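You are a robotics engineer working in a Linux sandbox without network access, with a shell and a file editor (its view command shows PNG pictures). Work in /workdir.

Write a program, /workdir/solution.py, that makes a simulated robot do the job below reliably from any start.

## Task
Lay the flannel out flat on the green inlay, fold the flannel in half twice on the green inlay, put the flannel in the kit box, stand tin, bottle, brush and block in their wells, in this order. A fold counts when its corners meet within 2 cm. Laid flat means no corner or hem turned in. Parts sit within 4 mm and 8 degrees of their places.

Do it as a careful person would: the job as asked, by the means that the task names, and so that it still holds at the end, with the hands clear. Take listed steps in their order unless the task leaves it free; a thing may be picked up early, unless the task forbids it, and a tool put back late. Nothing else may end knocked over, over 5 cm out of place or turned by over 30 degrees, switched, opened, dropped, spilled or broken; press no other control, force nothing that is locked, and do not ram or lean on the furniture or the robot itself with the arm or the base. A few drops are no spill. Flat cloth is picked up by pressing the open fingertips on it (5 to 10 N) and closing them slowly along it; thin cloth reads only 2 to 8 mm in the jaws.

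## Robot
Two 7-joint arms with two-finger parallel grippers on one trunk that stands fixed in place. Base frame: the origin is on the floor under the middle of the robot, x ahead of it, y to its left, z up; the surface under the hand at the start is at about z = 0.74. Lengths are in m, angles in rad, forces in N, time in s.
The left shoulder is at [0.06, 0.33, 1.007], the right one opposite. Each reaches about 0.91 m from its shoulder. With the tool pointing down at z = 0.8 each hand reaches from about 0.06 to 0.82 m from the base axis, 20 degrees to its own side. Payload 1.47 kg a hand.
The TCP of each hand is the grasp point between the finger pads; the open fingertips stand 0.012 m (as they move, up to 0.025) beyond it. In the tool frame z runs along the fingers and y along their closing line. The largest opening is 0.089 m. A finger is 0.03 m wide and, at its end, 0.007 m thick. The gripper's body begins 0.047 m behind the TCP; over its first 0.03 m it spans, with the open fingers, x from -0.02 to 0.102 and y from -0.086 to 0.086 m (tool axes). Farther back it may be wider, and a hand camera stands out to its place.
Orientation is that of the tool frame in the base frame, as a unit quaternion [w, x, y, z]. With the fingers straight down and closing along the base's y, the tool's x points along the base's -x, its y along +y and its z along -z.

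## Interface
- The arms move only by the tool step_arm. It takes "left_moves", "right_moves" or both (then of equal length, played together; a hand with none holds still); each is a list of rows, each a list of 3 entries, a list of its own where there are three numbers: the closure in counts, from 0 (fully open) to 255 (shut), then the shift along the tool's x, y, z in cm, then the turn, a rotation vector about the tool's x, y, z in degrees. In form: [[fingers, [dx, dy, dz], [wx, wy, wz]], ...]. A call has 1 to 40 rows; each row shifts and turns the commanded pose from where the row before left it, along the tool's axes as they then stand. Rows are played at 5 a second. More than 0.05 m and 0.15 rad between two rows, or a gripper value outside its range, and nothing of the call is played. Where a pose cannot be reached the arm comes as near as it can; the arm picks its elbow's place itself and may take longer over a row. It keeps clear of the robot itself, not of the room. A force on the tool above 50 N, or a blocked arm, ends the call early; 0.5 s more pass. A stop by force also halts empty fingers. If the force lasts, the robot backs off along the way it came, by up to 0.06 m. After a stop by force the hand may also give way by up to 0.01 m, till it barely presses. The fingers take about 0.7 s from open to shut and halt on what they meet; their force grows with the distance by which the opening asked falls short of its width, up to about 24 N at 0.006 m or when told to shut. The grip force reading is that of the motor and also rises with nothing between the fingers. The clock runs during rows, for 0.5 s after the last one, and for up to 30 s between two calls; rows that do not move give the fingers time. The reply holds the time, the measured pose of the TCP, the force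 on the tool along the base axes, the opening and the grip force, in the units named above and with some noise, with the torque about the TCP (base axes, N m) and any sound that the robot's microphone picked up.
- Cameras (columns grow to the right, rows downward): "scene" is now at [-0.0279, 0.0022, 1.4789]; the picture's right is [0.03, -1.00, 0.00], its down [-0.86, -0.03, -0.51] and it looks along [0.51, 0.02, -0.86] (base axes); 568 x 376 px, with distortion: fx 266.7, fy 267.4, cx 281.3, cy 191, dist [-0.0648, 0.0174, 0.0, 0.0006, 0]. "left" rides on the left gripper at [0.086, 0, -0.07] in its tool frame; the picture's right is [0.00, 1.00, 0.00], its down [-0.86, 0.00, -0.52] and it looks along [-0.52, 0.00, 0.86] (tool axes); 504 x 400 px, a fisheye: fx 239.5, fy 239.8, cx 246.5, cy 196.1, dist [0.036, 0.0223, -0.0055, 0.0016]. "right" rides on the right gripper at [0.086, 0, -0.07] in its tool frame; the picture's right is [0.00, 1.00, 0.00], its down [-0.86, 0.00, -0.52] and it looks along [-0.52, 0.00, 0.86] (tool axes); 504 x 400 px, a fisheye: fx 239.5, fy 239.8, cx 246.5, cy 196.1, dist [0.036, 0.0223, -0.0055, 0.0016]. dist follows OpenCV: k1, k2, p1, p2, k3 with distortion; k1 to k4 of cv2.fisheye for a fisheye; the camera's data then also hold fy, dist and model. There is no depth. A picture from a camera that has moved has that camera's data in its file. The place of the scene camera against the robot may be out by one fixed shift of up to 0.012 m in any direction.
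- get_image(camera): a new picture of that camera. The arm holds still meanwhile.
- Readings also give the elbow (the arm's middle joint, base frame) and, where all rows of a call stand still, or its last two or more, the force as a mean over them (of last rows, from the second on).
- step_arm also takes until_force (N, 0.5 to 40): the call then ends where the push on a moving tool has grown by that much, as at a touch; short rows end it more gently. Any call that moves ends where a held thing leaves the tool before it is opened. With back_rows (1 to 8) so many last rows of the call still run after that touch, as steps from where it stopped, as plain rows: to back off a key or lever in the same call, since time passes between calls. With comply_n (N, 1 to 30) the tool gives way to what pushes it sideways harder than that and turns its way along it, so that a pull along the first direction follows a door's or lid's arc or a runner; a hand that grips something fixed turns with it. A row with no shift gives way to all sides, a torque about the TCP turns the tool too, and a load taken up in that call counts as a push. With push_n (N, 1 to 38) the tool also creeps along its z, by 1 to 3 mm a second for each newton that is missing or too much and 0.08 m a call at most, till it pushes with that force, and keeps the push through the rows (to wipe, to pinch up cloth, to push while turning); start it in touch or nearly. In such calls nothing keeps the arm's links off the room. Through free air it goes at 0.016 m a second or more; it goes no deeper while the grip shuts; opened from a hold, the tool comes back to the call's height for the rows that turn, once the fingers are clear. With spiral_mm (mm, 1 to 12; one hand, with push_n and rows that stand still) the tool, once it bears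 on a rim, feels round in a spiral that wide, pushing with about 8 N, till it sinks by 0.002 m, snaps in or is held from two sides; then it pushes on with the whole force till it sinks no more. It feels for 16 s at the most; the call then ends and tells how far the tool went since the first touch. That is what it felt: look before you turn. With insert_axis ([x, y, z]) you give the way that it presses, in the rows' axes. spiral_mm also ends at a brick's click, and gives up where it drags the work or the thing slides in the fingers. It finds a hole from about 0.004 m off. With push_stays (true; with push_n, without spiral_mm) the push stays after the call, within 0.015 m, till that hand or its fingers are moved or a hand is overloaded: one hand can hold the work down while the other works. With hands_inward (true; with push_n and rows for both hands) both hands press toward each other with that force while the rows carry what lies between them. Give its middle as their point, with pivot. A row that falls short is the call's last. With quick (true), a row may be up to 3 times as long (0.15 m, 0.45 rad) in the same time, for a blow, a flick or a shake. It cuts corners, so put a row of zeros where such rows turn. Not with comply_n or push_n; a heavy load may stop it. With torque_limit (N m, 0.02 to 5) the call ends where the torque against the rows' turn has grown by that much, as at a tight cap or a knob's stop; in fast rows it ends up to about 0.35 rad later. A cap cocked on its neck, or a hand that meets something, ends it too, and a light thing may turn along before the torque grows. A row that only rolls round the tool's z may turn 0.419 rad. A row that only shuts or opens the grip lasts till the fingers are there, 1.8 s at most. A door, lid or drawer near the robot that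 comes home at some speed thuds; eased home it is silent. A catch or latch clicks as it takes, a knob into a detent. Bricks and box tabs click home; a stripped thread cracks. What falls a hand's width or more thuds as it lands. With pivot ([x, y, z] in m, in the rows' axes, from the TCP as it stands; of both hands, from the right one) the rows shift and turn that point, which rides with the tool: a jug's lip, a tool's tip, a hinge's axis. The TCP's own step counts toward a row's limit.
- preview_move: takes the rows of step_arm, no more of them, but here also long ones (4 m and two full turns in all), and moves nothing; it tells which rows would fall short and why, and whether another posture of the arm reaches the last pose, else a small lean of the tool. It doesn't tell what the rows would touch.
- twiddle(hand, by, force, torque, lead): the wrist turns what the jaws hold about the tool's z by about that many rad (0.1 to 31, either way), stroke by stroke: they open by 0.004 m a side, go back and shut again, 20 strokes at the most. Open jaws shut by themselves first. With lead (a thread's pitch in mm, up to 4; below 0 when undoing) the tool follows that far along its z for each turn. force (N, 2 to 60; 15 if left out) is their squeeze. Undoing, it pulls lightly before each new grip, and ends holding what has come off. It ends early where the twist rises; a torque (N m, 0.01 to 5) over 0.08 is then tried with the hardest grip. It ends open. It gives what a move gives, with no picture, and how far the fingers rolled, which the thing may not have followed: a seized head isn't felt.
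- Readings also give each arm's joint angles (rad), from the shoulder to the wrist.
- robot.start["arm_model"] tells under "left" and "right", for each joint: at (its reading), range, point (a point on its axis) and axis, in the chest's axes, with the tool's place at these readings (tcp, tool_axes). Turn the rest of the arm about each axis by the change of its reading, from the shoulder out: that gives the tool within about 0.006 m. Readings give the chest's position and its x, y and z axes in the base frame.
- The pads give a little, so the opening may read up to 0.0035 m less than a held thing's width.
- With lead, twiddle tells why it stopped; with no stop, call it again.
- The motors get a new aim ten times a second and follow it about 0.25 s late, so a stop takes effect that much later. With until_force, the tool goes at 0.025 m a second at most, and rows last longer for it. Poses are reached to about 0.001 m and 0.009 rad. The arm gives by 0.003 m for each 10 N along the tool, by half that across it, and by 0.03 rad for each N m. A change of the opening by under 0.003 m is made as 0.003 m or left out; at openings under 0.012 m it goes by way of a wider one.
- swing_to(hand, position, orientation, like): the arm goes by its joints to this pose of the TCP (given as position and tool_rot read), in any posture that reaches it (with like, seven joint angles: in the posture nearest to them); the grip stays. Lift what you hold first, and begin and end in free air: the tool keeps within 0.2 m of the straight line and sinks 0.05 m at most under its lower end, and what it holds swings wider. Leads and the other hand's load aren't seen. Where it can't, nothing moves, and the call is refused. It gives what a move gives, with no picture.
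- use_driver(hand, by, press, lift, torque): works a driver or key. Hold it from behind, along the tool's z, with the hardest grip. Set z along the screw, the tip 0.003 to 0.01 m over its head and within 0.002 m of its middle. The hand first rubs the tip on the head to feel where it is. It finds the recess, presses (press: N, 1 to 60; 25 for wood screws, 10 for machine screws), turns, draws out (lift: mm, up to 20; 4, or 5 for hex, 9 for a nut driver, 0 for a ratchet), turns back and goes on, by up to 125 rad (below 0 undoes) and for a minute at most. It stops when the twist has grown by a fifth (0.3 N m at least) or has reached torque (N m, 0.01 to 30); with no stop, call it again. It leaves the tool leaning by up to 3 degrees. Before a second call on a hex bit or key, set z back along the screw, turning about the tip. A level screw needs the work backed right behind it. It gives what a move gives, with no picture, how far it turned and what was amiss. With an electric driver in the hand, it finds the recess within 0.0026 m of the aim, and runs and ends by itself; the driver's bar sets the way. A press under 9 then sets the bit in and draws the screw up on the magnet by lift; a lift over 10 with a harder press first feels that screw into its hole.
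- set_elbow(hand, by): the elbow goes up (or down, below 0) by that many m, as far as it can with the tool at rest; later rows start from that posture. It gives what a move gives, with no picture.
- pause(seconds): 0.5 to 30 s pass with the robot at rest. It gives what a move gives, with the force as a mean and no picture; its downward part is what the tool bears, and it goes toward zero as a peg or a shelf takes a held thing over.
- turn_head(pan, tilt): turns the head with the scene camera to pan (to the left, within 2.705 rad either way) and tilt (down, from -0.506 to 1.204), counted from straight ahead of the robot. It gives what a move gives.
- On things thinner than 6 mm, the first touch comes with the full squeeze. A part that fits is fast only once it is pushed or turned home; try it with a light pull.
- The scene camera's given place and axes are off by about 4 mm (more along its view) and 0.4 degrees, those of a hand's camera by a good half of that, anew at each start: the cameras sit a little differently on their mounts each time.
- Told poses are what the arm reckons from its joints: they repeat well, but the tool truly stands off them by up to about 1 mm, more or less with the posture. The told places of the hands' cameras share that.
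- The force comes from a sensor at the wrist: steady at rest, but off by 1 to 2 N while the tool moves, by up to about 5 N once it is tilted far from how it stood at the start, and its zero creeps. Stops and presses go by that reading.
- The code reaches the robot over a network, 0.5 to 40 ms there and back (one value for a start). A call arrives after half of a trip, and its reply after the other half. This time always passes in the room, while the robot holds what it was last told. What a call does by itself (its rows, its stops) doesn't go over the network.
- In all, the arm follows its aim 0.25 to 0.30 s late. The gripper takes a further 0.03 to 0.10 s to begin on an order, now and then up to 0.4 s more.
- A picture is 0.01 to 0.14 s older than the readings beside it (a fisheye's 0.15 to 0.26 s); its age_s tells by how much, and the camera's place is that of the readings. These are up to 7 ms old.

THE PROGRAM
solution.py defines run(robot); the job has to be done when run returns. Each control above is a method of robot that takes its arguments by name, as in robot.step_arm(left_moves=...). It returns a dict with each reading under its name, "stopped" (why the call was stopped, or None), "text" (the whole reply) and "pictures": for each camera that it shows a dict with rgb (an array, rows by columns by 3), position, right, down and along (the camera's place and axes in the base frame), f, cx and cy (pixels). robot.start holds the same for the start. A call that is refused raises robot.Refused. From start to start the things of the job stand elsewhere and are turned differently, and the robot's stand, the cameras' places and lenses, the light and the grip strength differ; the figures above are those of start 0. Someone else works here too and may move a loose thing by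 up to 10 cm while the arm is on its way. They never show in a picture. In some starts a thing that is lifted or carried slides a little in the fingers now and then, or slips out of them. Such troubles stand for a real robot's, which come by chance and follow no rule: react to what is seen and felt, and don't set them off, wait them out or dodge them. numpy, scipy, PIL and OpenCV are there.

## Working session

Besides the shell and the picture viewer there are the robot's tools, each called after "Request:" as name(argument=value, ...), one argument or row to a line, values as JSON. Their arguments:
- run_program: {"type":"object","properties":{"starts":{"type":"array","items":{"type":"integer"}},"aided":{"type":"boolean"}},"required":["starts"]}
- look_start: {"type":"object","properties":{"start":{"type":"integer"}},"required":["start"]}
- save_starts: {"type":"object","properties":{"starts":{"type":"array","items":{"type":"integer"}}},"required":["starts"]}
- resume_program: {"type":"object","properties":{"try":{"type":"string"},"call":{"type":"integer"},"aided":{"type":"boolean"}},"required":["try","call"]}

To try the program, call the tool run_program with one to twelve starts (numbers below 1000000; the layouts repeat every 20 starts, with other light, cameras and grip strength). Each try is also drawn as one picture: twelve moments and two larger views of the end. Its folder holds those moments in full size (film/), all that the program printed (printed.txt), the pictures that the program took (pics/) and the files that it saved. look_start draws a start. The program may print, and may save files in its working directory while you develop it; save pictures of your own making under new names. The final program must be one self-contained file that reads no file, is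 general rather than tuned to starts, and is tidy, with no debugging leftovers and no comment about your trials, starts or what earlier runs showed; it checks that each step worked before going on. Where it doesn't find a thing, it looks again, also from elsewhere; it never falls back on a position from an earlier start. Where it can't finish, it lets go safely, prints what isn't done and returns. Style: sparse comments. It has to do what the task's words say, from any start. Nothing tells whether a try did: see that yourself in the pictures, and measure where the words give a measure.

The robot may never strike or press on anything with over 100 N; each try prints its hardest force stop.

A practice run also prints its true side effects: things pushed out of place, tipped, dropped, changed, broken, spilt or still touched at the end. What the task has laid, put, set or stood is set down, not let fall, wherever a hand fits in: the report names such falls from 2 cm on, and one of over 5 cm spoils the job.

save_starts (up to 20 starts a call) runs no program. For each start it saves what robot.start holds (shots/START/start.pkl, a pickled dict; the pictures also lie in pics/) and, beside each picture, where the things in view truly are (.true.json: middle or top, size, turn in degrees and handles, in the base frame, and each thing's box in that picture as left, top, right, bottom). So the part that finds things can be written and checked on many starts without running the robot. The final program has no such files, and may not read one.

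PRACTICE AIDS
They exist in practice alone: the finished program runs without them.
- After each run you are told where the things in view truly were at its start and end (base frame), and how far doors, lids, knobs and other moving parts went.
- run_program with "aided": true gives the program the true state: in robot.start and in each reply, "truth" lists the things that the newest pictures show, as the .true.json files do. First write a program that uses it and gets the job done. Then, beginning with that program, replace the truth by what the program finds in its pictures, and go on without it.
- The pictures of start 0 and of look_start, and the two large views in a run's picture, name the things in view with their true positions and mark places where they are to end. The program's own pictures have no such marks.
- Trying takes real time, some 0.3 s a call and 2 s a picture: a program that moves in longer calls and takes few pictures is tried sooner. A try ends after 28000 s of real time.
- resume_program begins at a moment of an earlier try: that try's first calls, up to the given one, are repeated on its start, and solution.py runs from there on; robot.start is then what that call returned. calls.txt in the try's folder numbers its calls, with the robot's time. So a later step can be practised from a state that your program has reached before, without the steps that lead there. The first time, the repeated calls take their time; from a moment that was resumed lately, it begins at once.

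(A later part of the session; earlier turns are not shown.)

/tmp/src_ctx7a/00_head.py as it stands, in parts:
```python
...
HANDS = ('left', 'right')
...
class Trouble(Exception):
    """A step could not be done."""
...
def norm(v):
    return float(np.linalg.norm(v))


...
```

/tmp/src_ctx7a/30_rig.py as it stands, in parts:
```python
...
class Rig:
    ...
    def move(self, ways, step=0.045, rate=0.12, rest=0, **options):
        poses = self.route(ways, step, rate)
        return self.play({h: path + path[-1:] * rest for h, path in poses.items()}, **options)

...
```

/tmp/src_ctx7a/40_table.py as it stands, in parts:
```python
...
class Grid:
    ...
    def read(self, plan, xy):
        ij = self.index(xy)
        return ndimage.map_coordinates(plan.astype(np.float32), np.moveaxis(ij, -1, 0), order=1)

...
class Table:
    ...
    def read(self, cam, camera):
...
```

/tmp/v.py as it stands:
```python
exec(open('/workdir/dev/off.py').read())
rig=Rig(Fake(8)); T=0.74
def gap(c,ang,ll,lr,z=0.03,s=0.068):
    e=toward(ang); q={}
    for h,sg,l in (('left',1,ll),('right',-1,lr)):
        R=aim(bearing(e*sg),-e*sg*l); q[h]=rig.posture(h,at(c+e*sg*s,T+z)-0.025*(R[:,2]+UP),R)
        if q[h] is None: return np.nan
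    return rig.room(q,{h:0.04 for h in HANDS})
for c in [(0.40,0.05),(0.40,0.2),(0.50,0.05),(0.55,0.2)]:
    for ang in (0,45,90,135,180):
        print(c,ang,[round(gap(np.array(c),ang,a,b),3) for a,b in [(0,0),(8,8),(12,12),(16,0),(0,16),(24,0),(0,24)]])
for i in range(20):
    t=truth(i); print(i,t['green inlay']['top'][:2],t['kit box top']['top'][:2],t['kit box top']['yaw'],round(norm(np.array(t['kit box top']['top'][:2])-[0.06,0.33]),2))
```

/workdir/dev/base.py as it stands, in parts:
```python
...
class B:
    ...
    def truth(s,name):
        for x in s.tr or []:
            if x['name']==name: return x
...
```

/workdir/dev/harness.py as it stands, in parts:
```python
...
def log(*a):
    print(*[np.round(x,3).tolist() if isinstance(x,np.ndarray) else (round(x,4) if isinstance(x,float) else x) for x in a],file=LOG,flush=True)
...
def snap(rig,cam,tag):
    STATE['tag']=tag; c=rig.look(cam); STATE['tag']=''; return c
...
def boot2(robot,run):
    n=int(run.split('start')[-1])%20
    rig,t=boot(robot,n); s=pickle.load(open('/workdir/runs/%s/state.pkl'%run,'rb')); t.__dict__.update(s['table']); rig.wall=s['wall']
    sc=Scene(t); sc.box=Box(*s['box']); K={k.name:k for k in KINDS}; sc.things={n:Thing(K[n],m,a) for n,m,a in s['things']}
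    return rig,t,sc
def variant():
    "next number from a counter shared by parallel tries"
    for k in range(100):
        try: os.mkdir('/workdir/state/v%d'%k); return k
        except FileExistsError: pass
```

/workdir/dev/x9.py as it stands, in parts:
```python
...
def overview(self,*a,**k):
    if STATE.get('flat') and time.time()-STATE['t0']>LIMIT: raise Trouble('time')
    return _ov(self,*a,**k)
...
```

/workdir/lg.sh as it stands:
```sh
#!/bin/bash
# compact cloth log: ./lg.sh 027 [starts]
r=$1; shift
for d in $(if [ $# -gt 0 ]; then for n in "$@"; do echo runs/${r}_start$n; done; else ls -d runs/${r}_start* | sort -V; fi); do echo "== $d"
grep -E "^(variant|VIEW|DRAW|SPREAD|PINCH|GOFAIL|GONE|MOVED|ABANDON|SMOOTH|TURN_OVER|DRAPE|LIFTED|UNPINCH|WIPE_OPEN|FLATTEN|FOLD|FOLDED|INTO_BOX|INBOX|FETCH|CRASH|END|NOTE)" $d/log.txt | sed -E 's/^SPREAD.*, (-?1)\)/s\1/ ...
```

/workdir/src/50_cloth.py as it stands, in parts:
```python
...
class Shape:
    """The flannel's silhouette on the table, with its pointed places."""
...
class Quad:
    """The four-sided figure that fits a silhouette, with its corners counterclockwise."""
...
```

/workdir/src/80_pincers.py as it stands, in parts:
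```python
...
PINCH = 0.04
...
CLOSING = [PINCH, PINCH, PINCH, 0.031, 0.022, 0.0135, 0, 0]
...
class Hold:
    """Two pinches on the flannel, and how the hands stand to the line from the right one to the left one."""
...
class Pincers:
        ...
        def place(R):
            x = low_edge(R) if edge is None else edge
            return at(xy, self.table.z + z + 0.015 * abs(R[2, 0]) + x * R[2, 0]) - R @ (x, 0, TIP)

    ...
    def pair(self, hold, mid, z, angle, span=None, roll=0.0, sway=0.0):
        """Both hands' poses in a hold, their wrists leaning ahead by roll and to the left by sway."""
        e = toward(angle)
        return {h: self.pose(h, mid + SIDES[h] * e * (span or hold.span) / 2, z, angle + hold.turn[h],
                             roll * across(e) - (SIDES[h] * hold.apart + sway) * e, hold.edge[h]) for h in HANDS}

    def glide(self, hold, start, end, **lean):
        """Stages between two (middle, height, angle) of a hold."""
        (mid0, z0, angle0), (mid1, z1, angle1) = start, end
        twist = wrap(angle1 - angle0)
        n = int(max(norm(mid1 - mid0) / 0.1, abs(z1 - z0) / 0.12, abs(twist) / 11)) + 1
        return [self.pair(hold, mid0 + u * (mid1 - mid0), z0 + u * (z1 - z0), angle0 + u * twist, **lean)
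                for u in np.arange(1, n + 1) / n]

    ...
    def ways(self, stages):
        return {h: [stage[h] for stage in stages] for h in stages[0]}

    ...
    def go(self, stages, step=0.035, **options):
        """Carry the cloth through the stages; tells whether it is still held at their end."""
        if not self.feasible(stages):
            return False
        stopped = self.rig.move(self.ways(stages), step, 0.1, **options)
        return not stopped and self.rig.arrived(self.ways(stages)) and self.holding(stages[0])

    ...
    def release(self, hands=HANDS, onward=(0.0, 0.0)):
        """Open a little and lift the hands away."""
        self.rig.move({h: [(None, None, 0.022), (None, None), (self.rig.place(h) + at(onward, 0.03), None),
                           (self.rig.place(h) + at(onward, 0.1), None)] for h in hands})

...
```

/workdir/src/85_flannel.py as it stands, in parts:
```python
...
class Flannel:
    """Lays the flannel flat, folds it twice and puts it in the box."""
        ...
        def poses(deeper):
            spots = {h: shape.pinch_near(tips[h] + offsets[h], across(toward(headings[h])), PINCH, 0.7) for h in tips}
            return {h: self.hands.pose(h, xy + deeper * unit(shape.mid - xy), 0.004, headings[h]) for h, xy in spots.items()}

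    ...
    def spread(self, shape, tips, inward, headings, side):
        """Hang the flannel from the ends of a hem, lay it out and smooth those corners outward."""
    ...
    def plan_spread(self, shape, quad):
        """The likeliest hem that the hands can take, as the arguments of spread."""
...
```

View /tmp/b.png

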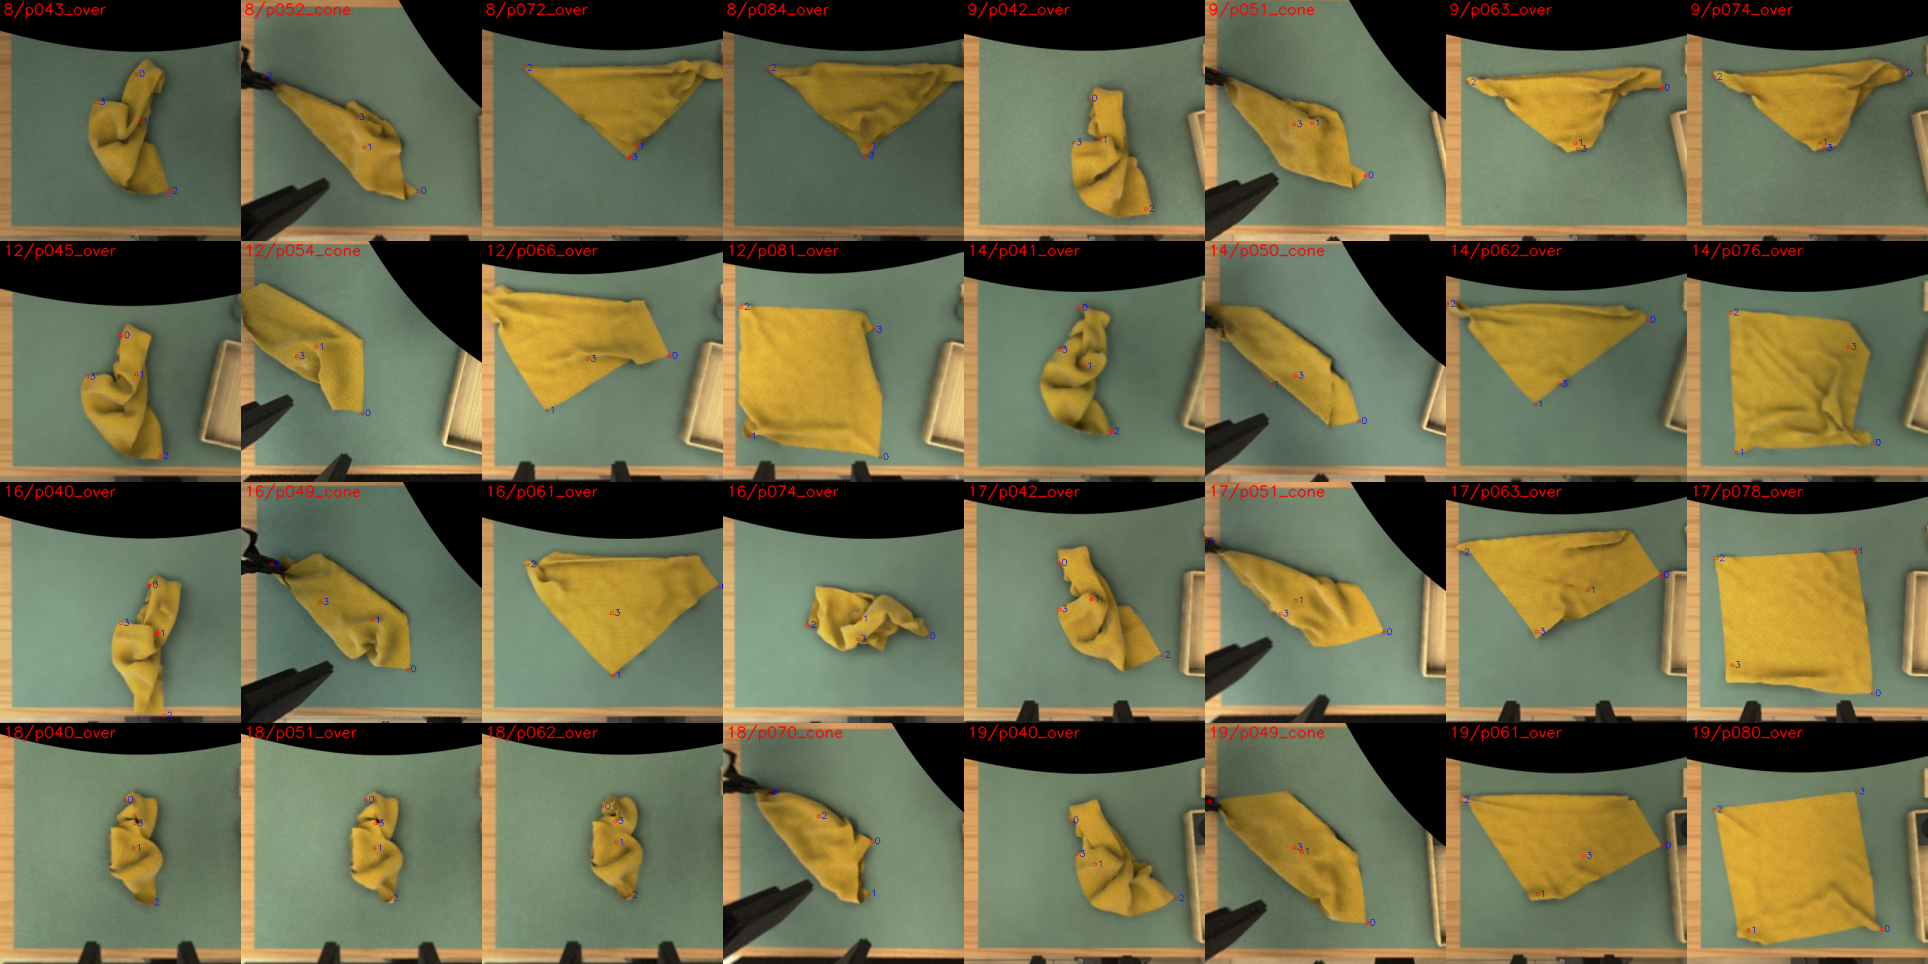

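View /tmp/a.png

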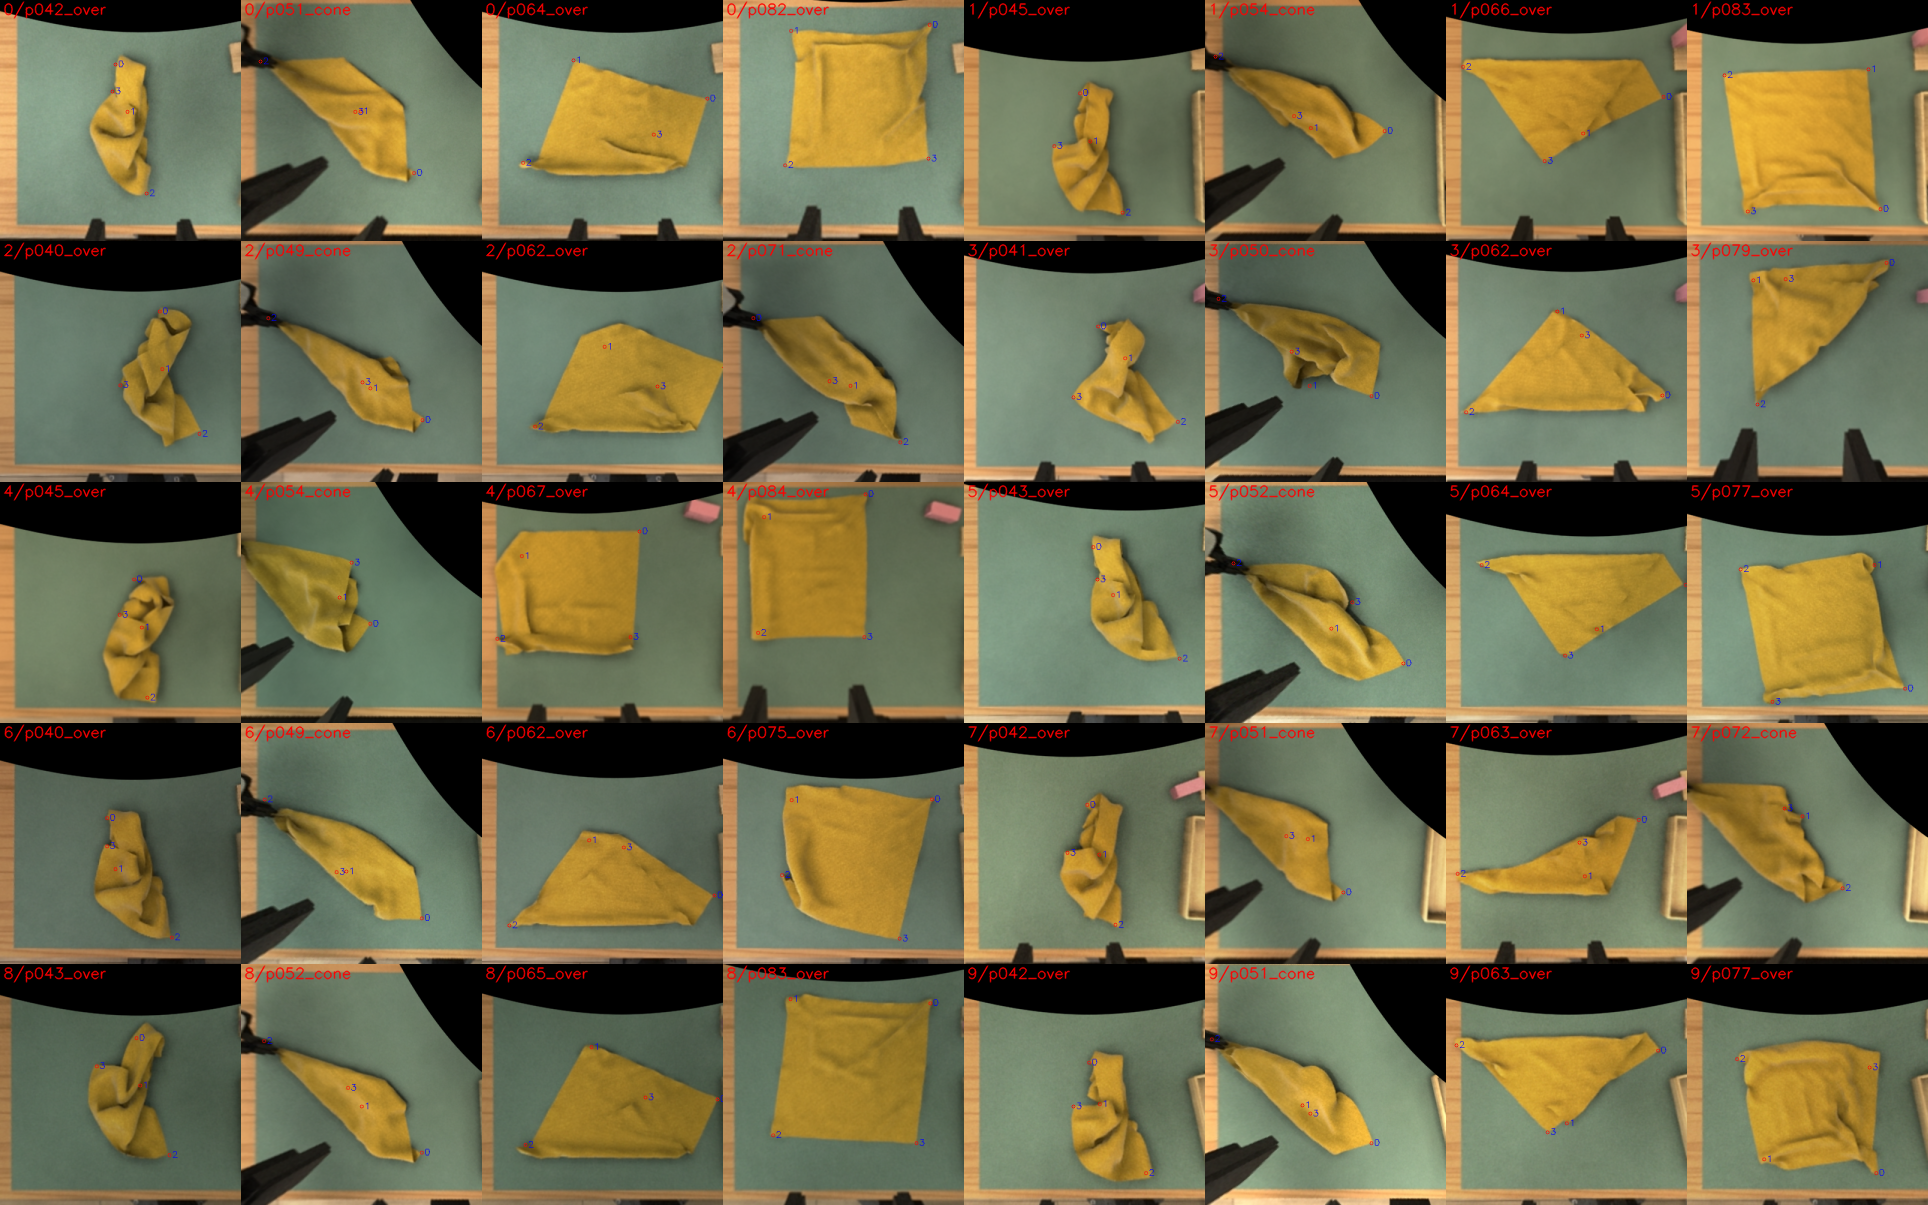

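```bash
cd /workdir && cat > /tmp/q.py <<'E'
exec(open('/workdir/dev/off.py').read())
for n in range(20): print(n,np.round(truth(n)['green inlay']['top'][:2],2).tolist(),end='; ')
E
python /tmp/q.py; echo; awk '/^VIEW 63/,/^VIEW 78/' runs/037_start17/log.txt | cut -c1-230; awk '/^VIEW 74/,/^VIEW 102/' runs/037_start11/log.txt | cut -c1-230; sed -n 66,76p runs/037_start17/calls.txt | cut -c1-300
```

```text
0 [0.47, 0.1]; 1 [0.47, 0.15]; 2 [0.52, 0.05]; 3 [0.47, 0.15]; 4 [0.47, 0.1]; 5 [0.57, 0.05]; 6 [0.62, 0.2]; 7 [0.47, 0.15]; 8 [0.52, 0.2]; 9 [0.52, 0.2]; 10 [0.52, 0.15]; 11 [0.47, 0.15]; 12 [0.47, 0.15]; 13 [0.47, 0.2]; 14 [0.52, 0.2]; 15 [0.52, 0.1]; 16 [0.57, 0.15]; 17 [0.47, 0.15]; 18 [0.47, 0.15]; 19 [0.52, 0.15]; 
VIEW 63 area 0.60 sides [261, 298, 127, 363] diag [441, 304] blunt 11 stray 15 | open 0.59 d [162, 288, 239, 297, 437, 143] 
SPREAD ([0.38, 0.23], [0.52, -0.03], [343, 73], -1)
# 64 swing_to  t=118.3 (3)   l [0.4227, 0.2188, 0.8592] F[-0.3, 0.0, -0.1] w0.0403/0.0
# 65 swing_to  t=120.3 (3)   r [0.5338, 0.0072, 0.8595] F[0.4, -0.1, 0.0] w0.0411/0.0
# 66 get_image left t=None (2)  
# 67 get_image right t=None (2)  
# 68 step_arm  t=122.2 (4)   l [0.419, 0.2184, 0.769] F[-0.5, -0.1, -0.4] w0.0403/0.1 r [0.5319, 0.0084, 0.7688] F[0.4, 0.0, 0.3] w0.0411/0.1
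# 69 step_arm  t=124.3 (11)   l [0.4376, 0.2125, 0.7665] F[-2.3, 0.8, 8.6] w0.0016/27.7 r [0.5388, 0.026, 0.7659] F[-1.1, -1.4, 7.5] w0.0023/4.8
# 70 step_arm  t=125.7 (12)   l [0.4369, 0.2129, 0.8028] F[-0.4, 0.2, -0.5] w0.0016/28.3 r [0.5377, 0.0257, 0.801] F[0.5, 0.1, -0.2] w0.0023/4.7
   SHORT {'left': 0.004, 'right': 0.005} ["left joints allow a turn about the tool's z of: [2.967, -2.967]", "right joints allow a turn about the tool's z of: [4.189, -2.967]"] [0.239, 0.058, 0.065, 2.515, -0.016, 0.572, 0.01] [0.
PINCH 70 True [0.0016, 0.0023]
# 71 step_arm  t=130.2 (47)   l [0.707, 0.2881, 1.1119] F[-0.6, 0.0, -0.2] w0.0016/27.9 r [0.7025, 0.0672, 1.1142] F[0.2, -0.1, 0.0] w0.0023/5.2
# 72 step_arm  t=131.4 (13)   l [0.7076, 0.2924, 1.1112] F[-0.9, -0.2, -0.4] w0.0016/28.3 r [0.7017, 0.063, 1.1141] F[0.6, 0.1, -0.3] w0.0023/4.5
# 73 step_arm  t=136.5 (40)   l [0.3042, 0.291, 0.7735] F[0.2, 0.0, 0.1] w0.0016/27.8 r [0.3033, 0.0716, 0.7714] F[0.7, -0.2, 0.1] w0.0023/4.4
LAID 73 True 0.219
# 74 step_arm  t=138.6 (10)   l [0.2896, 0.3068, 0.7661] F[0.7, -1.1, 3.7] w0.0463/0.3 r [0.2893, 0.0578, 0.7646] F[1.3, 0.5, 4.9] w0.0468/0.2
# 75 step_arm  t=139.9 (3)   l [0.2886, 0.3071, 0.8644] F[0.0, -0.2, -0.2] w0.0463/0.0 r [0.2888, 0.0568, 0.862] F[0.3, -0.4, -0.3] w0.0463/0.0
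# 76 step_arm  t=141.8 (2)   r [0.4005, -0.2403, 0.9896] F[0.3, 0.0, -0.3] w0.0395/0.2
# 77 step_arm  t=143.5 (2)   l [0.3883, 0.1796, 1.0761] F[-0.7, 0.2, -0.1] w0.0403/0.0
# 78 get_image left t=None (2)  
VIEW 78 area 0.92 sides [318, 300, 262, 322] diag [455, 391] blunt 15 stray 9 | open 0.89 d [310, 300, 234, 311, 447, 364] tuck FR,FL,NL,NR [3, 4, 30, 11]
VIEW 74 area 0.72 sides [276, 301, 173, 335] diag [424, 343] blunt 12 stray 13 | open 0.69 d [305, 252, 273, 150, 421, 223] tuck FR,FL,NL,NR [122, 22, 6, 0]
SPREAD ([0.35, 0.26], [0.43, -0.03], [150, 60], -1)
# 75 step_arm  t=140.8 (5)   l [0.3876, 0.2438, 0.8588] F[0.0, 0.1, 0.3] w0.0405/0.0 r [0.4523, 0.0084, 0.8582] F[0.0, -0.1, 0.2] w0.0412/0.1
# 76 get_image left t=None (2)  
# 77 get_image right t=None (1)  
# 78 step_arm  t=142.5 (3)   l [0.3863, 0.243, 0.7692] F[0.1, 0.2, 0.3] w0.0405/0.0 r [0.4508, 0.0117, 0.7695] F[0.1, 0.0, 0.2] w0.0412/0.1
# 79 step_arm  t=144.7 (9)   l [0.4035, 0.2331, 0.7661] F[-1.7, 0.8, 8.2] w0.0008/27.7 r [0.4606, 0.0277, 0.7659] F[-0.5, -0.7, 7.0] w0.0021/28.1
# 80 step_arm  t=146.0 (8)   l [0.4018, 0.2336, 0.8026] F[-0.1, 0.1, -0.1] w0.0008/27.6 r [0.4603, 0.0276, 0.8021] F[0.0, -0.1, -0.1] w0.0021/28.2
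# 81 step_arm  t=147.3 (7)   l [0.4024, 0.2332, 0.7716] F[0.1, 0.0, 0.1] w0.0008/27.4
# 82 step_arm  t=149.5 (8)   l [0.3841, 0.244, 0.7696] F[0.2, 0.2, 0.0] w0.0467/0.0
# 83 step_arm  t=150.4 (4)   l [0.3833, 0.2443, 0.7999] F[0.1, 0.2, -0.1] w0.0467/0.1
UNPINCH 83
# 84 step_arm  t=151.6 (4)   l [0.3918, 0.2391, 0.7685] F[0.1, 0.1, 0.1] w0.0409/0.0
# 85 step_arm  t=153.7 (8)   l [0.4088, 0.23, 0.7659] F[-1.6, 1.2, 6.8] w0.0008/28.1
# 86 step_arm  t=155.1 (5)   l [0.4079, 0.2295, 0.8023] F[0.1, -0.1, 0.0] w0.0008/28.4
# 87 step_arm  t=156.2 (4)   l [0.4072, 0.2297, 0.7714] F[0.2, 0.0, 0.8] w0.0008/27.9
# 88 step_arm  t=158.4 (7)   l [0.3888, 0.2403, 0.77] F[0.1, -0.1, 0.0] w0.0464/0.1
# 89 step_arm  t=159.2 (3)   l [0.3889, 0.2397, 0.8008] F[-0.1, -0.2, 0.4] w0.0464/0.0
UNPINCH 89
# 90 step_arm  t=160.3 (4)   l [0.398, 0.2352, 0.7687] F[0.2, 0.3, 0.2] w0.0405/0.0
# 91 step_arm  t=162.5 (9)   l [0.4142, 0.2262, 0.766] F[-1.1, 1.4, 7.6] w0.0021/8.7
# 92 step_arm  t=163.8 (7)   l [0.4133, 0.2264, 0.8031] F[0.2, 0.1, 0.1] w0.0021/9.0
PINCH 92 True [0.0021, 0.0021]
# 93 step_arm  t=168.5 (24)   l [0.7076, 0.2623, 1.1119] F[0.1, 0.3, -0.2] w0.0021/9.1 r [0.7023, 0.0504, 1.1135] F[0.2, 0.1, -0.2] w0.0021/28.2
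# 94 step_arm  t=173.7 (26)   l [0.3072, 0.2598, 0.771] F[0.2, 0.0, 0.5] w0.0021/8.9 r [0.3015, 0.0569, 0.7735] F[0.0, 0.0, 0.3] w0.0021/27.7
LAID 94 True 0.203
# 95 step_arm  t=175.8 (8)   l [0.2918, 0.2753, 0.7657] F[0.6, -0.6, 2.9] w0.0467/0.1 r [0.2871, 0.0422, 0.7645] F[-0.3, -0.7, 6.0] w0.046/0.0
# 96 step_arm  t=177.0 (3)   l [0.2911, 0.2758, 0.8639] F[-0.1, 0.6, 0.2] w0.0464/0.1 r [0.2864, 0.0414, 0.8617] F[0.0, -0.4, 0.0] w0.046/0.0
# 97 step_arm  t=179.2 (3)   r [0.4004, -0.2401, 0.99] F[0.2, -0.2, -0.1] w0.0401/0.0
# 98 step_arm  t=182.1 (5)   l [0.3898, 0.1595, 1.0757] F[0.2, 0.1, 0.2] w0.0409/0.2
# 99 get_image left t=None (2)  
# 100 step_arm  t=183.4 (1)   r [0.4003, -0.2404, 0.99] F[0.0, -0.2, 0.2] w0.0401/0.1
# 101 step_arm  t=184.6 (1)   l [0.3284, 0.1757, 1.1164] F[0.3, 0.4, 0.0] w0.0409/0.1
# 102 get_image left t=None (1)  
VIEW 102 area 0.90 sides [312, 279, 277, 320] diag [399, 438] blunt 27 stray 20 | open 0.87 d [286, 205, 295, 304, 400, 365] tuck FR,FL,NL,NR [13, 34, 60, 3]
66 120.3 s get_image
67 120.5 s get_image
68 122.2 s step_arm
69 124.3 s step_arm
70 125.7 s step_arm
71 130.2 s step_arm
72 131.4 s step_arm
73 136.5 s step_arm
74 138.6 s step_arm
75 139.9 s step_arm
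76 141.8 s step_arm
```

```bash
cd /workdir && cat dev/mkstate.py; ls runs/037_start17/*.pkl | grep -v "/p[0-9]"; cat dev/x7.py | head -40; ls state; cat mk.sh; cat dev/noitems.py; cat dev/v.py
```

```text
exec(open('/workdir/dev/off.py').read())
for run in sys.argv[1:]:
    t,rd=replay(run); s=Scene(t); cams=[rd(d) for f,d in pk(run+'/p0[0-4]*_survey.pkl')]
    box=next(b for b in map(s.spot_box,cams) if b); th=[locate(t,cams,k) for k in KINDS]
    pickle.dump({'table':{k:v for k,v in t.__dict__.items() if k not in('rig','grid')},'wall':t.rig.wall,'box':(box.mid,box.yaw,box.z),'things':[(x.kind.name,x.mid,x.axes) for x in th if x],'arm':t.rig.now.get('arm_model')},open(run+'/state.pkl','wb'))
    print(run,box.mid,[x and x.kind.name for x in th])
def run(robot):
    rig,t,sc=boot2(robot,'022_start8'); f=Flannel(sc); hands=f.hands
    hold=Hold(hands.poses()); hold.span-=0.006; mid=np.array([0.55,hold.mid[1]])
    P=lambda dx,z=0.345:hands.pair(hold,mid+(dx,0),z,90)
    hands.go([P(0)],rest=4); snap(rig,'scene','hang')
    for name,st in (('fore',[P(-0.13),P(-0.13),P(0),P(0)]*2),('up',[P(0,0.47),P(0,0.47),P(0,0.33),P(0,0.33)]*2)):
        rig.play({h:[(*s[h],0.0) for s in st+st[-1:]*5] for h in HANDS},quick=True); snap(rig,'scene',name)
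    hands.go([P(0),*f.lay_flat(hold,np.array([0.57,mid[1]]),1)[1]]); hands.release(); f.overview()
v0
#!/bin/sh
cd /workdir; cat src/*.py dev/harness.py "$@" > solution.py; python3 -m py_compile solution.py; date
ITEMS=False
exec(open('/workdir/dev/off.py').read())
pat,cols,scale=sys.argv[1],int(sys.argv[2]),float(sys.argv[3]); skip=sys.argv[4].split(',') if len(sys.argv)>4 else ['close','hover']
L=[(f,d) for f,d in pk('runs/'+pat+'/p*.pkl') if not any(f.endswith('_'+s+'.pkl') for s in skip)]
def im(f,d):
    if f.endswith('over.pkl'):
        n=int(f.split('start')[1].split('/')[0]); g=np.array(truth(n%20)['green inlay']['top'][:2]); grid=Grid(g-[0.27,0.27],g+[0.22,0.27],0.0013); i=plan_img(grid,Cam(d['pic']))
        for x in d['truth'] or []:
            if x['name']=='flannel':
                for k,p in enumerate(x['own_corners']): cv2.circle(i,ppx(grid,p),4,(0,0,255),1); cv2.putText(i,str(k),np.add(ppx(grid,p),4),0,0.4,(255,0,0))
        return i
    return d['pic']['rgb'][20:,40:460,::-1] if d['cam']!='scene' else cv2.resize(d['pic']['rgb'][10:310,60:390,::-1],(420,380),interpolation=cv2.INTER_CUBIC)
sheet([np.ascontiguousarray(im(f,d)) for f,d in L],cols,'/tmp/a.png',[f[5:8]+f.split('/')[-1][:-4] for f,d in L],scale)
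```

```bash
cd /workdir && python dev/mkstate.py runs/037_start17 runs/037_start11 runs/037_start15 && cat > dev/x10.py <<'E'
V=variant()
def lay_flat(self, hold, end, side, span=None, drop=0.27):
    span = span or hold.span
    shoulder = self.rig.chain['right'].point[0]
    farthest = shoulder[0] + np.sqrt(0.79 ** 2 - (end[1] - 0.115 - shoulder[1]) ** 2)
    run = np.array([np.clip(end[0] - side * (drop + 0.14), 0.24, farthest) - end[0], 0.0])
    hang = (end + run, drop + 0.075, 90)
    rise = [self.hands.pair(hold, hold.mid, 0.12, hold.angle), *self.hands.glide(hold, (hold.mid, 0.12, hold.angle), hang)]
    way = [(1.0, hang[1],0), (0.98, drop + 0.02,0), (0.55, drop - 0.055,0), (0.3, 0.42 * drop,0), (0.08, 0.022,0), (0.0, 0.007,0)]
    if V==1: way = [(1.0, hang[1],0), (0.98, drop + 0.02,0), (0.55, drop - 0.055,15), (0.3, 0.42 * drop,30), (0.08, 0.035,35), (0.0, 0.021,35)]
    if V==2: way = [(1.0, hang[1],0), (0.98, drop + 0.02,0), (0.55, drop - 0.055,0), (0.3, 0.42 * drop,0), (0.04, 0.045,0), (0.1, 0.006,0),(0.0,0.006,0)]
    return rise, [self.hands.pair(hold, end + u * run, z, 90, span, roll=-side*r) for u, z, r in way]
Flannel.lay_flat=lay_flat
def pics(rig,tag,cams=('scene','left')):
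    for c in cams: snap(rig,c,tag+c[0])
def hang_and_lay(self, end, side, slack):
    hands, rig = self.hands, self.rig
    hold = Hold(hands.poses())
    if V==0: pics(rig,'up',('left','right'))
    if not hands.go(self.lay_flat(hold, end, side)[0], 0.04, rest=2): return False
    span = hold.span
    if slack > 0.008:
        before = norm(rig.place('left') - rig.place('right'))
        felt = rig.move(hands.ways(self.lay_flat(hold, end, side, span + slack)[1][:1]), 0.02, until_force=2.0)
        span += norm(rig.place('left') - rig.place('right')) - before - (0.006 if felt else 0.0)
    st=self.lay_flat(hold, end, side, span)[1]
    if V==0: pics(rig,'hang')
    hands.go(st[:4]); pics(rig,'mid')
    hands.go(st[4:5]); pics(rig,'low')
    hands.go(st[5:]); pics(rig,'end')
    self.let_go_at = [rig.place(h)[:2] for h in HANDS]
    if V==1: hands.release(); self.overview(); raise Trouble('x')
    return True
Flannel.hang_and_lay=hang_and_lay
def run(robot):
    rig,t,sc=boot2(robot,'037_start17'); f=Flannel(sc); log('variant',V)
    try:
        s=f.overview(); f.spread(s,*f.plan_spread(s,Quad(s))); f.overview()
    except Trouble: pass
E
rm -rf state/v*; ./mk.sh dev/h2.py dev/h3.py dev/noitems.py dev/x10.py
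```

```text
runs/037_start17 [ 0.40993985 -0.17712567] ['tin', 'bottle', 'brush', 'block']
runs/037_start11 [ 0.39670304 -0.2107457 ] ['tin', 'bottle', None, 'block']
runs/037_start15 [ 0.44387126 -0.31764321] ['tin', 'bottle', 'brush', 'block']
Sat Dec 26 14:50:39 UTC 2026
```

Request:
resume_program(
  try="037_start17",
  call=63,
  aided=true,
)

```text
start 17: the program ran to its end; ended at 147 s after 30 calls; force stops 0; side effects: none; picture: runs/038_start17/film.png
truly, at the start (base frame, m): flannel middle [0.458, 0.144, 0.756], its own corners [[0.544, 0.224, 0.741], [0.467, 0.155, 0.741], [0.346, 0.001, 0.741], [0.444, 0.224, 0.741]], 30% lying open; green inlay top [0.47, 0.15, 0.74], turned -90.0 degrees; kit box top [0.411, -0.145, 0.746], turned 177.0 degrees; kit box middle [0.41, -0.178, 0.755], turned 177.0 degrees; polish tin middle [0.623, -0.252, 0.763], turned -78.0 degrees; cleaner bottle middle [0.567, -0.35, 0.776], turned 133.0 degrees; round brush middle [0.671, -0.147, 0.757], turned 103.0 degrees; buffing block middle [0.594, -0.119, 0.776], turned -78.0 degrees; small goods board middle [0.615, -0.216, 0.743], turned -78.0 degrees
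truly, at the end (base frame, m): flannel middle [0.41, 0.203, 0.744], its own corners [[0.261, 0.04, 0.742], [0.569, 0.082, 0.744], [0.476, 0.327, 0.746], [0.333, 0.338, 0.743]], 76% lying open; green inlay top [0.47, 0.15, 0.74], turned -90.0 degrees; kit box top [0.411, -0.145, 0.746], turned 177.0 degrees; kit box middle [0.41, -0.178, 0.755], turned 177.0 degrees; polish tin middle [0.623, -0.252, 0.763], turned -78.0 degrees; cleaner bottle middle [0.567, -0.35, 0.776], turned 133.0 degrees; round brush middle [0.671, -0.147, 0.757], turned 103.0 degrees; buffing block middle [0.594, -0.119, 0.776], turned -78.0 degrees; small goods board middle [0.615, -0.216, 0.743], turned -78.0 degrees
```

Request:
resume_program(
  try="037_start17",
  call=63,
  aided=true,
)

```text
start 17: the program ran to its end; ended at 146 s after 25 calls; force stops 0; side effects: none; picture: runs/039_start17/film.png
truly, at the start (base frame, m): flannel middle [0.458, 0.144, 0.756], its own corners [[0.544, 0.224, 0.741], [0.467, 0.155, 0.741], [0.346, 0.001, 0.741], [0.444, 0.224, 0.741]], 30% lying open; green inlay top [0.47, 0.15, 0.74], turned -90.0 degrees; kit box top [0.411, -0.145, 0.746], turned 177.0 degrees; kit box middle [0.41, -0.178, 0.755], turned 177.0 degrees; polish tin middle [0.623, -0.252, 0.763], turned -78.0 degrees; cleaner bottle middle [0.567, -0.35, 0.776], turned 133.0 degrees; round brush middle [0.671, -0.147, 0.757], turned 103.0 degrees; buffing block middle [0.594, -0.119, 0.776], turned -78.0 degrees; small goods board middle [0.615, -0.216, 0.743], turned -78.0 degrees
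truly, at the end (base frame, m): flannel middle [0.411, 0.195, 0.746], its own corners [[0.274, 0.027, 0.752], [0.559, 0.067, 0.748], [0.517, 0.366, 0.745], [0.292, 0.321, 0.741]], 77% lying open; green inlay top [0.47, 0.15, 0.74], turned -90.0 degrees; kit box top [0.411, -0.145, 0.746], turned 177.0 degrees; kit box middle [0.41, -0.178, 0.755], turned 177.0 degrees; polish tin middle [0.623, -0.252, 0.763], turned -78.0 degrees; cleaner bottle middle [0.567, -0.35, 0.776], turned 133.0 degrees; round brush middle [0.671, -0.147, 0.757], turned 103.0 degrees; buffing block middle [0.594, -0.119, 0.776], turned -78.0 degrees; small goods board middle [0.615, -0.216, 0.743], turned -78.0 degrees
```

Request:
resume_program(
  try="037_start17",
  call=63,
  aided=true,
)

```text
start 17: the program ran to its end; ended at 150 s after 29 calls; force stops 0; side effects: none; picture: runs/040_start17/film.png
truly, at the start (base frame, m): flannel middle [0.458, 0.144, 0.756], its own corners [[0.544, 0.224, 0.741], [0.467, 0.155, 0.741], [0.346, 0.001, 0.741], [0.444, 0.224, 0.741]], 30% lying open; green inlay top [0.47, 0.15, 0.74], turned -90.0 degrees; kit box top [0.411, -0.145, 0.746], turned 177.0 degrees; kit box middle [0.41, -0.178, 0.755], turned 177.0 degrees; polish tin middle [0.623, -0.252, 0.763], turned -78.0 degrees; cleaner bottle middle [0.567, -0.35, 0.776], turned 133.0 degrees; round brush middle [0.671, -0.147, 0.757], turned 103.0 degrees; buffing block middle [0.594, -0.119, 0.776], turned -78.0 degrees; small goods board middle [0.615, -0.216, 0.743], turned -78.0 degrees
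truly, at the end (base frame, m): flannel middle [0.377, 0.203, 0.742], its own corners [[0.26, 0.021, 0.741], [0.547, 0.094, 0.745], [0.496, 0.391, 0.745], [0.272, 0.316, 0.743]], 87% lying open; green inlay top [0.47, 0.15, 0.74], turned -90.0 degrees; kit box top [0.411, -0.145, 0.746], turned 177.0 degrees; kit box middle [0.41, -0.178, 0.755], turned 177.0 degrees; polish tin middle [0.623, -0.252, 0.763], turned -78.0 degrees; cleaner bottle middle [0.567, -0.35, 0.776], turned 133.0 degrees; round brush middle [0.671, -0.147, 0.757], turned 103.0 degrees; buffing block middle [0.594, -0.119, 0.776], turned -78.0 degrees; small goods board middle [0.615, -0.216, 0.743], turned -78.0 degrees
```

```bash
cd /workdir; python dev/v.py '038_start17' 4 1.1 close,hover; ./lg.sh 038;  ./lg.sh 039; ./lg.sh 040
```

```text
== runs/038_start17
variant 0 
 3 a.60 [262,299,127,364] [442,304] b10 s16 .59 d [162,288,239,297,437,143]  s-1 P [16,21] 
 30 a.79 [315,241,256,296] [412,368] b12 s15 .76 d [311,262,143,307,359,348] tuck [5,78,36,8] 
== runs/039_start17
variant 1 
 3 a.60 [262,298,126,365] [442,304] b11 s16 .59 d [162,288,239,297,437,143]  s-1 P [16,23] 
 25 a.81 [301,278,268,258] [404,377] b13 s27 .77 d [288,302,229,295,417,369] tuck [12,38,21,18] 
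== runs/040_start17
variant 2 
 3 a.60 [262,298,126,365] [442,304] b11 s16 .59 d [162,288,239,297,437,143]  s-1 P [16,23] 
 29 a.89 [263,310,307,307] [450,386] b17 s12 .87 d [296,301,236,295,439,353] tuck [5,0,32,12] 
```

View /tmp/a.png

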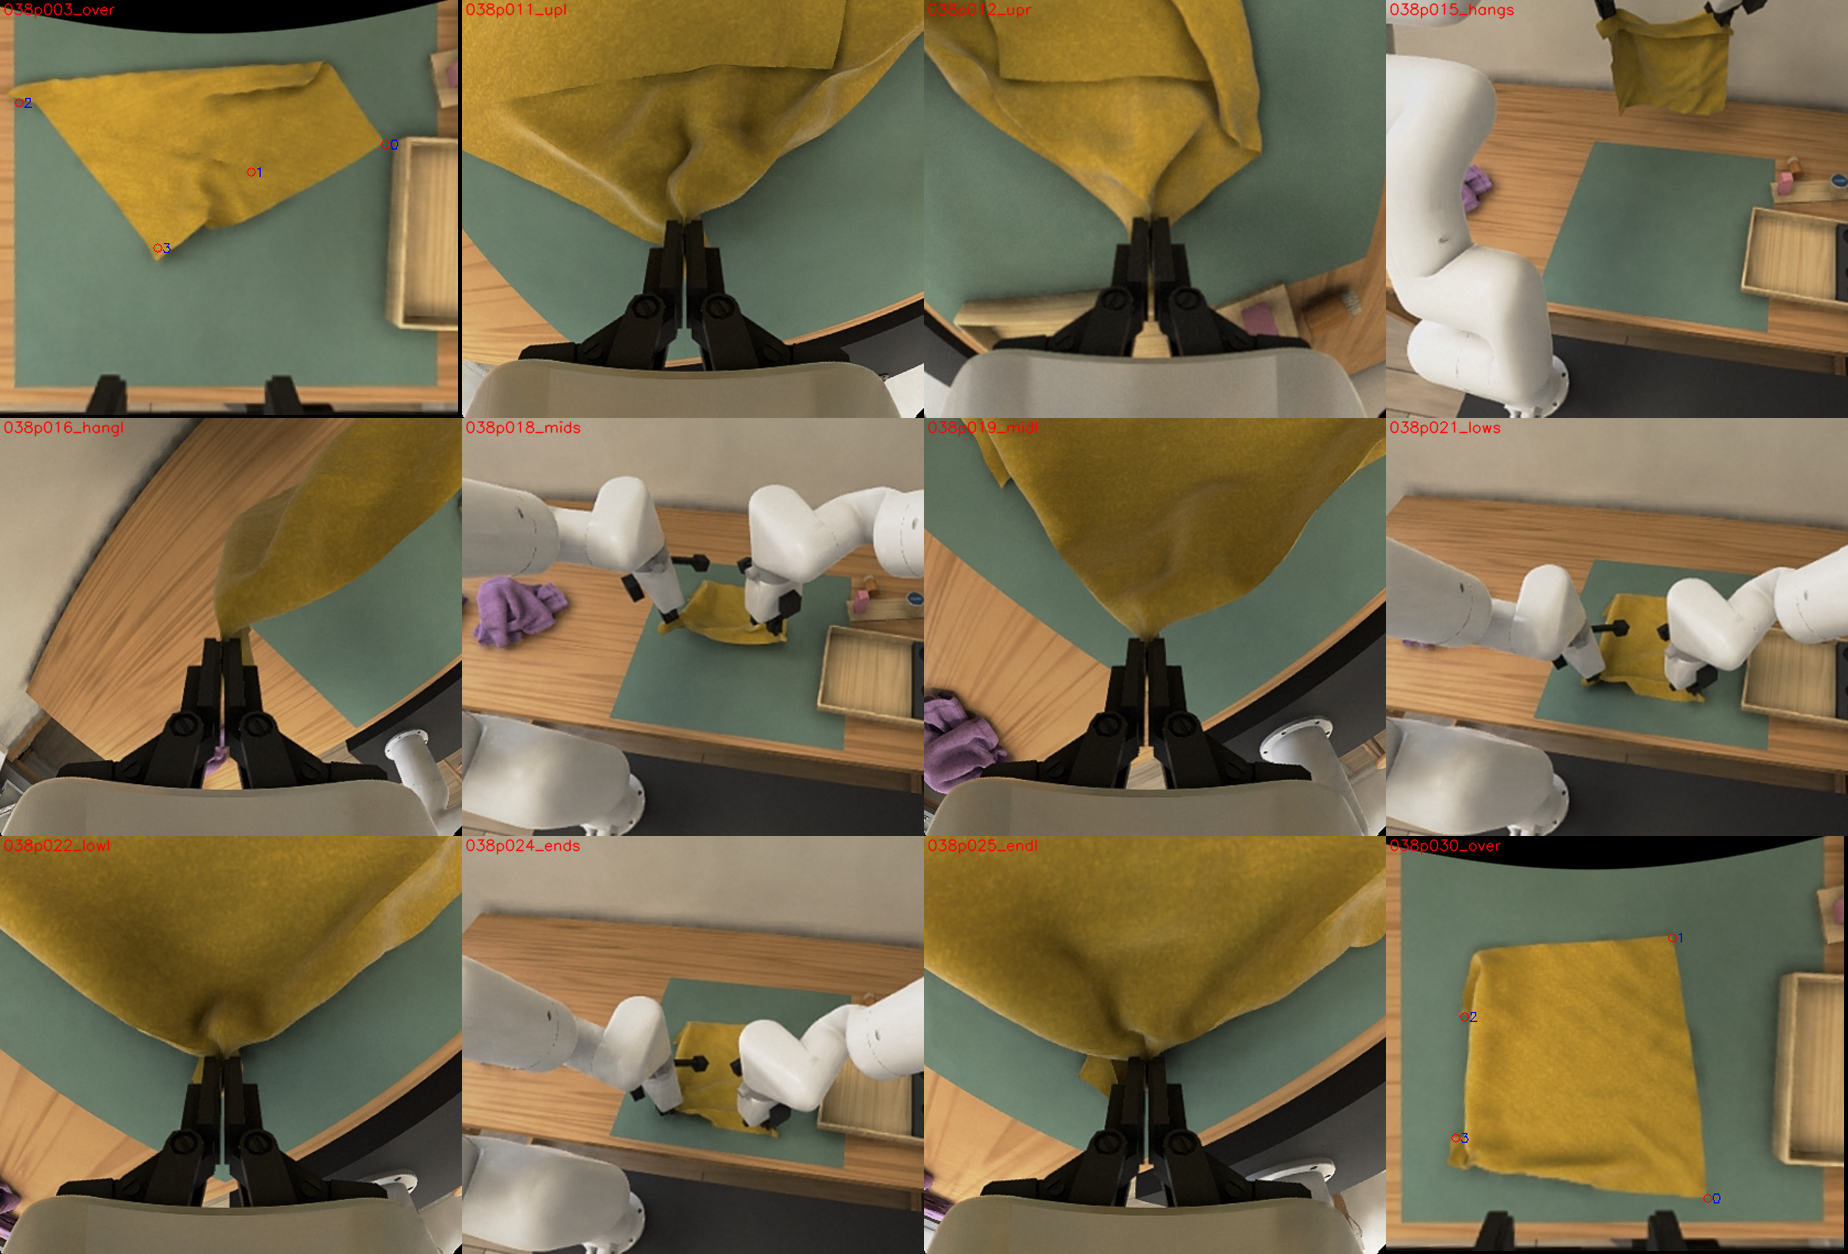

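```bash
cd /workdir && python dev/v.py '0[34][90]_start17' 8 0.55 close,hover
```

```text
(no output)
```

View /tmp/a.png

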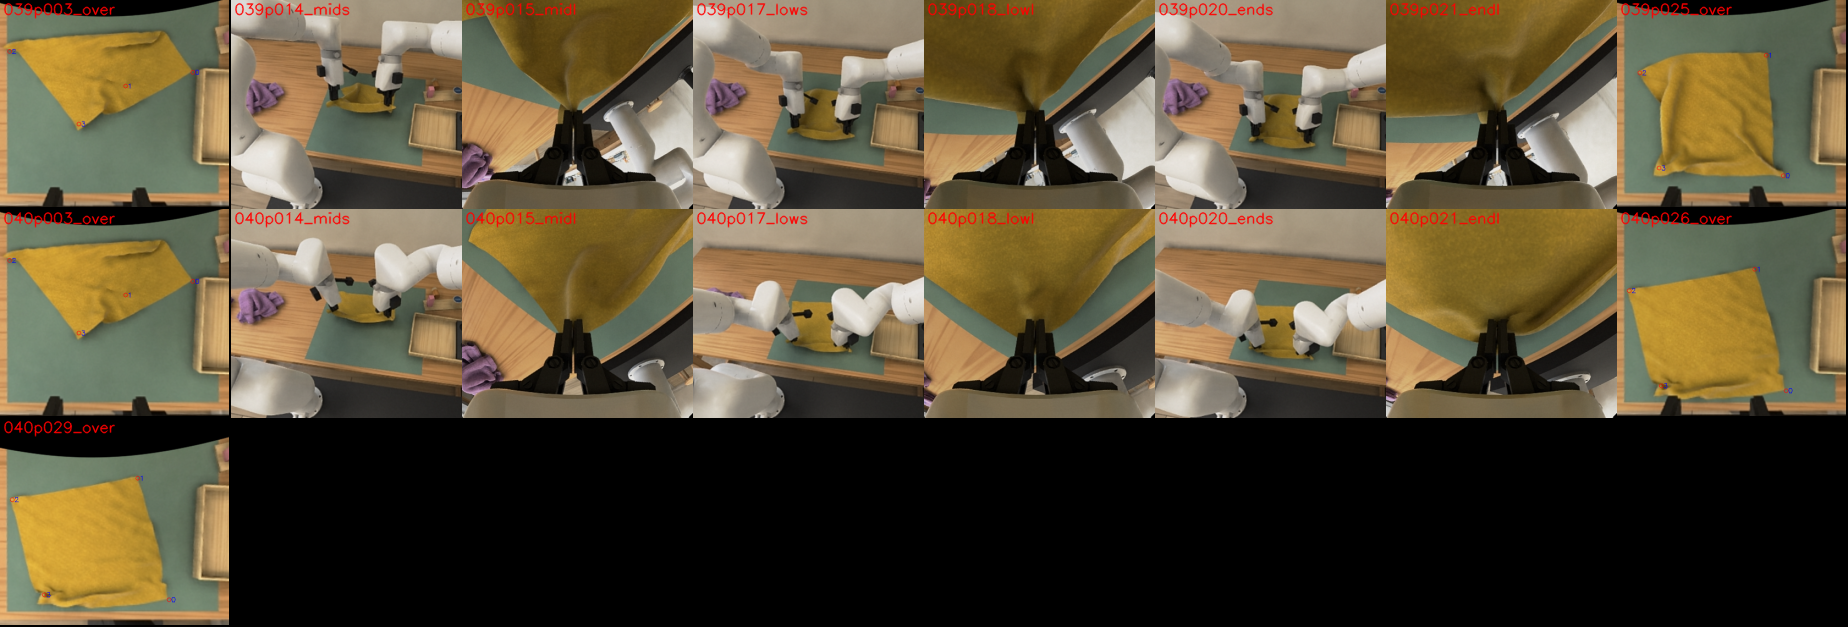

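```bash
cd /workdir && cat > dev/x10.py <<'E'
V=variant()
D,W=[(0.025,0.04),(0.018,0.036),(0.025,0.04)][V]
CORNER=D; PINCH=W
CLOSING[:]=[W,W,W,W-0.009,W-0.018,0.0135,0,0]
Shape.pinch_near=lambda self,xy,*a: xy
def pics(rig,tag,cams=('scene','left')):
    for c in cams: snap(rig,c,tag+c[0])
def hang_and_lay(self, end, side, slack):
    hands, rig = self.hands, self.rig
    hold = Hold(hands.poses())
    pics(rig,'up',('left',))
    if not hands.go(self.lay_flat(hold, end, side)[0], 0.04, rest=2): return False
    span = hold.span
    if V==2: slack+=0.04
    if slack > 0.008:
        before = norm(rig.place('left') - rig.place('right'))
        felt = rig.move(hands.ways(self.lay_flat(hold, end, side, span + slack)[1][:1]), 0.02, until_force=2.0)
        span += norm(rig.place('left') - rig.place('right')) - before - (0.006 if felt else 0.0)
        log('NOTE span',hold.span,span,felt)
    st=self.lay_flat(hold, end, side, span,0.29)[1]
    pics(rig,'hang',('scene',))
    hands.go(st); pics(rig,'end')
    self.let_go_at = [rig.place(h)[:2] for h in HANDS]
    return True
Flannel.hang_and_lay=hang_and_lay
def run(robot):
    rig,t,sc=boot2(robot,'037_start17'); f=Flannel(sc); log('variant',V)
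    try:
        s=f.overview(); f.spread(s,*f.plan_spread(s,Quad(s))); f.overview()
    except Trouble: pass
E
rm -rf state/v*; ./mk.sh dev/h2.py dev/h3.py dev/noitems.py dev/x10.py
```

```text
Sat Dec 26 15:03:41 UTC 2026
```

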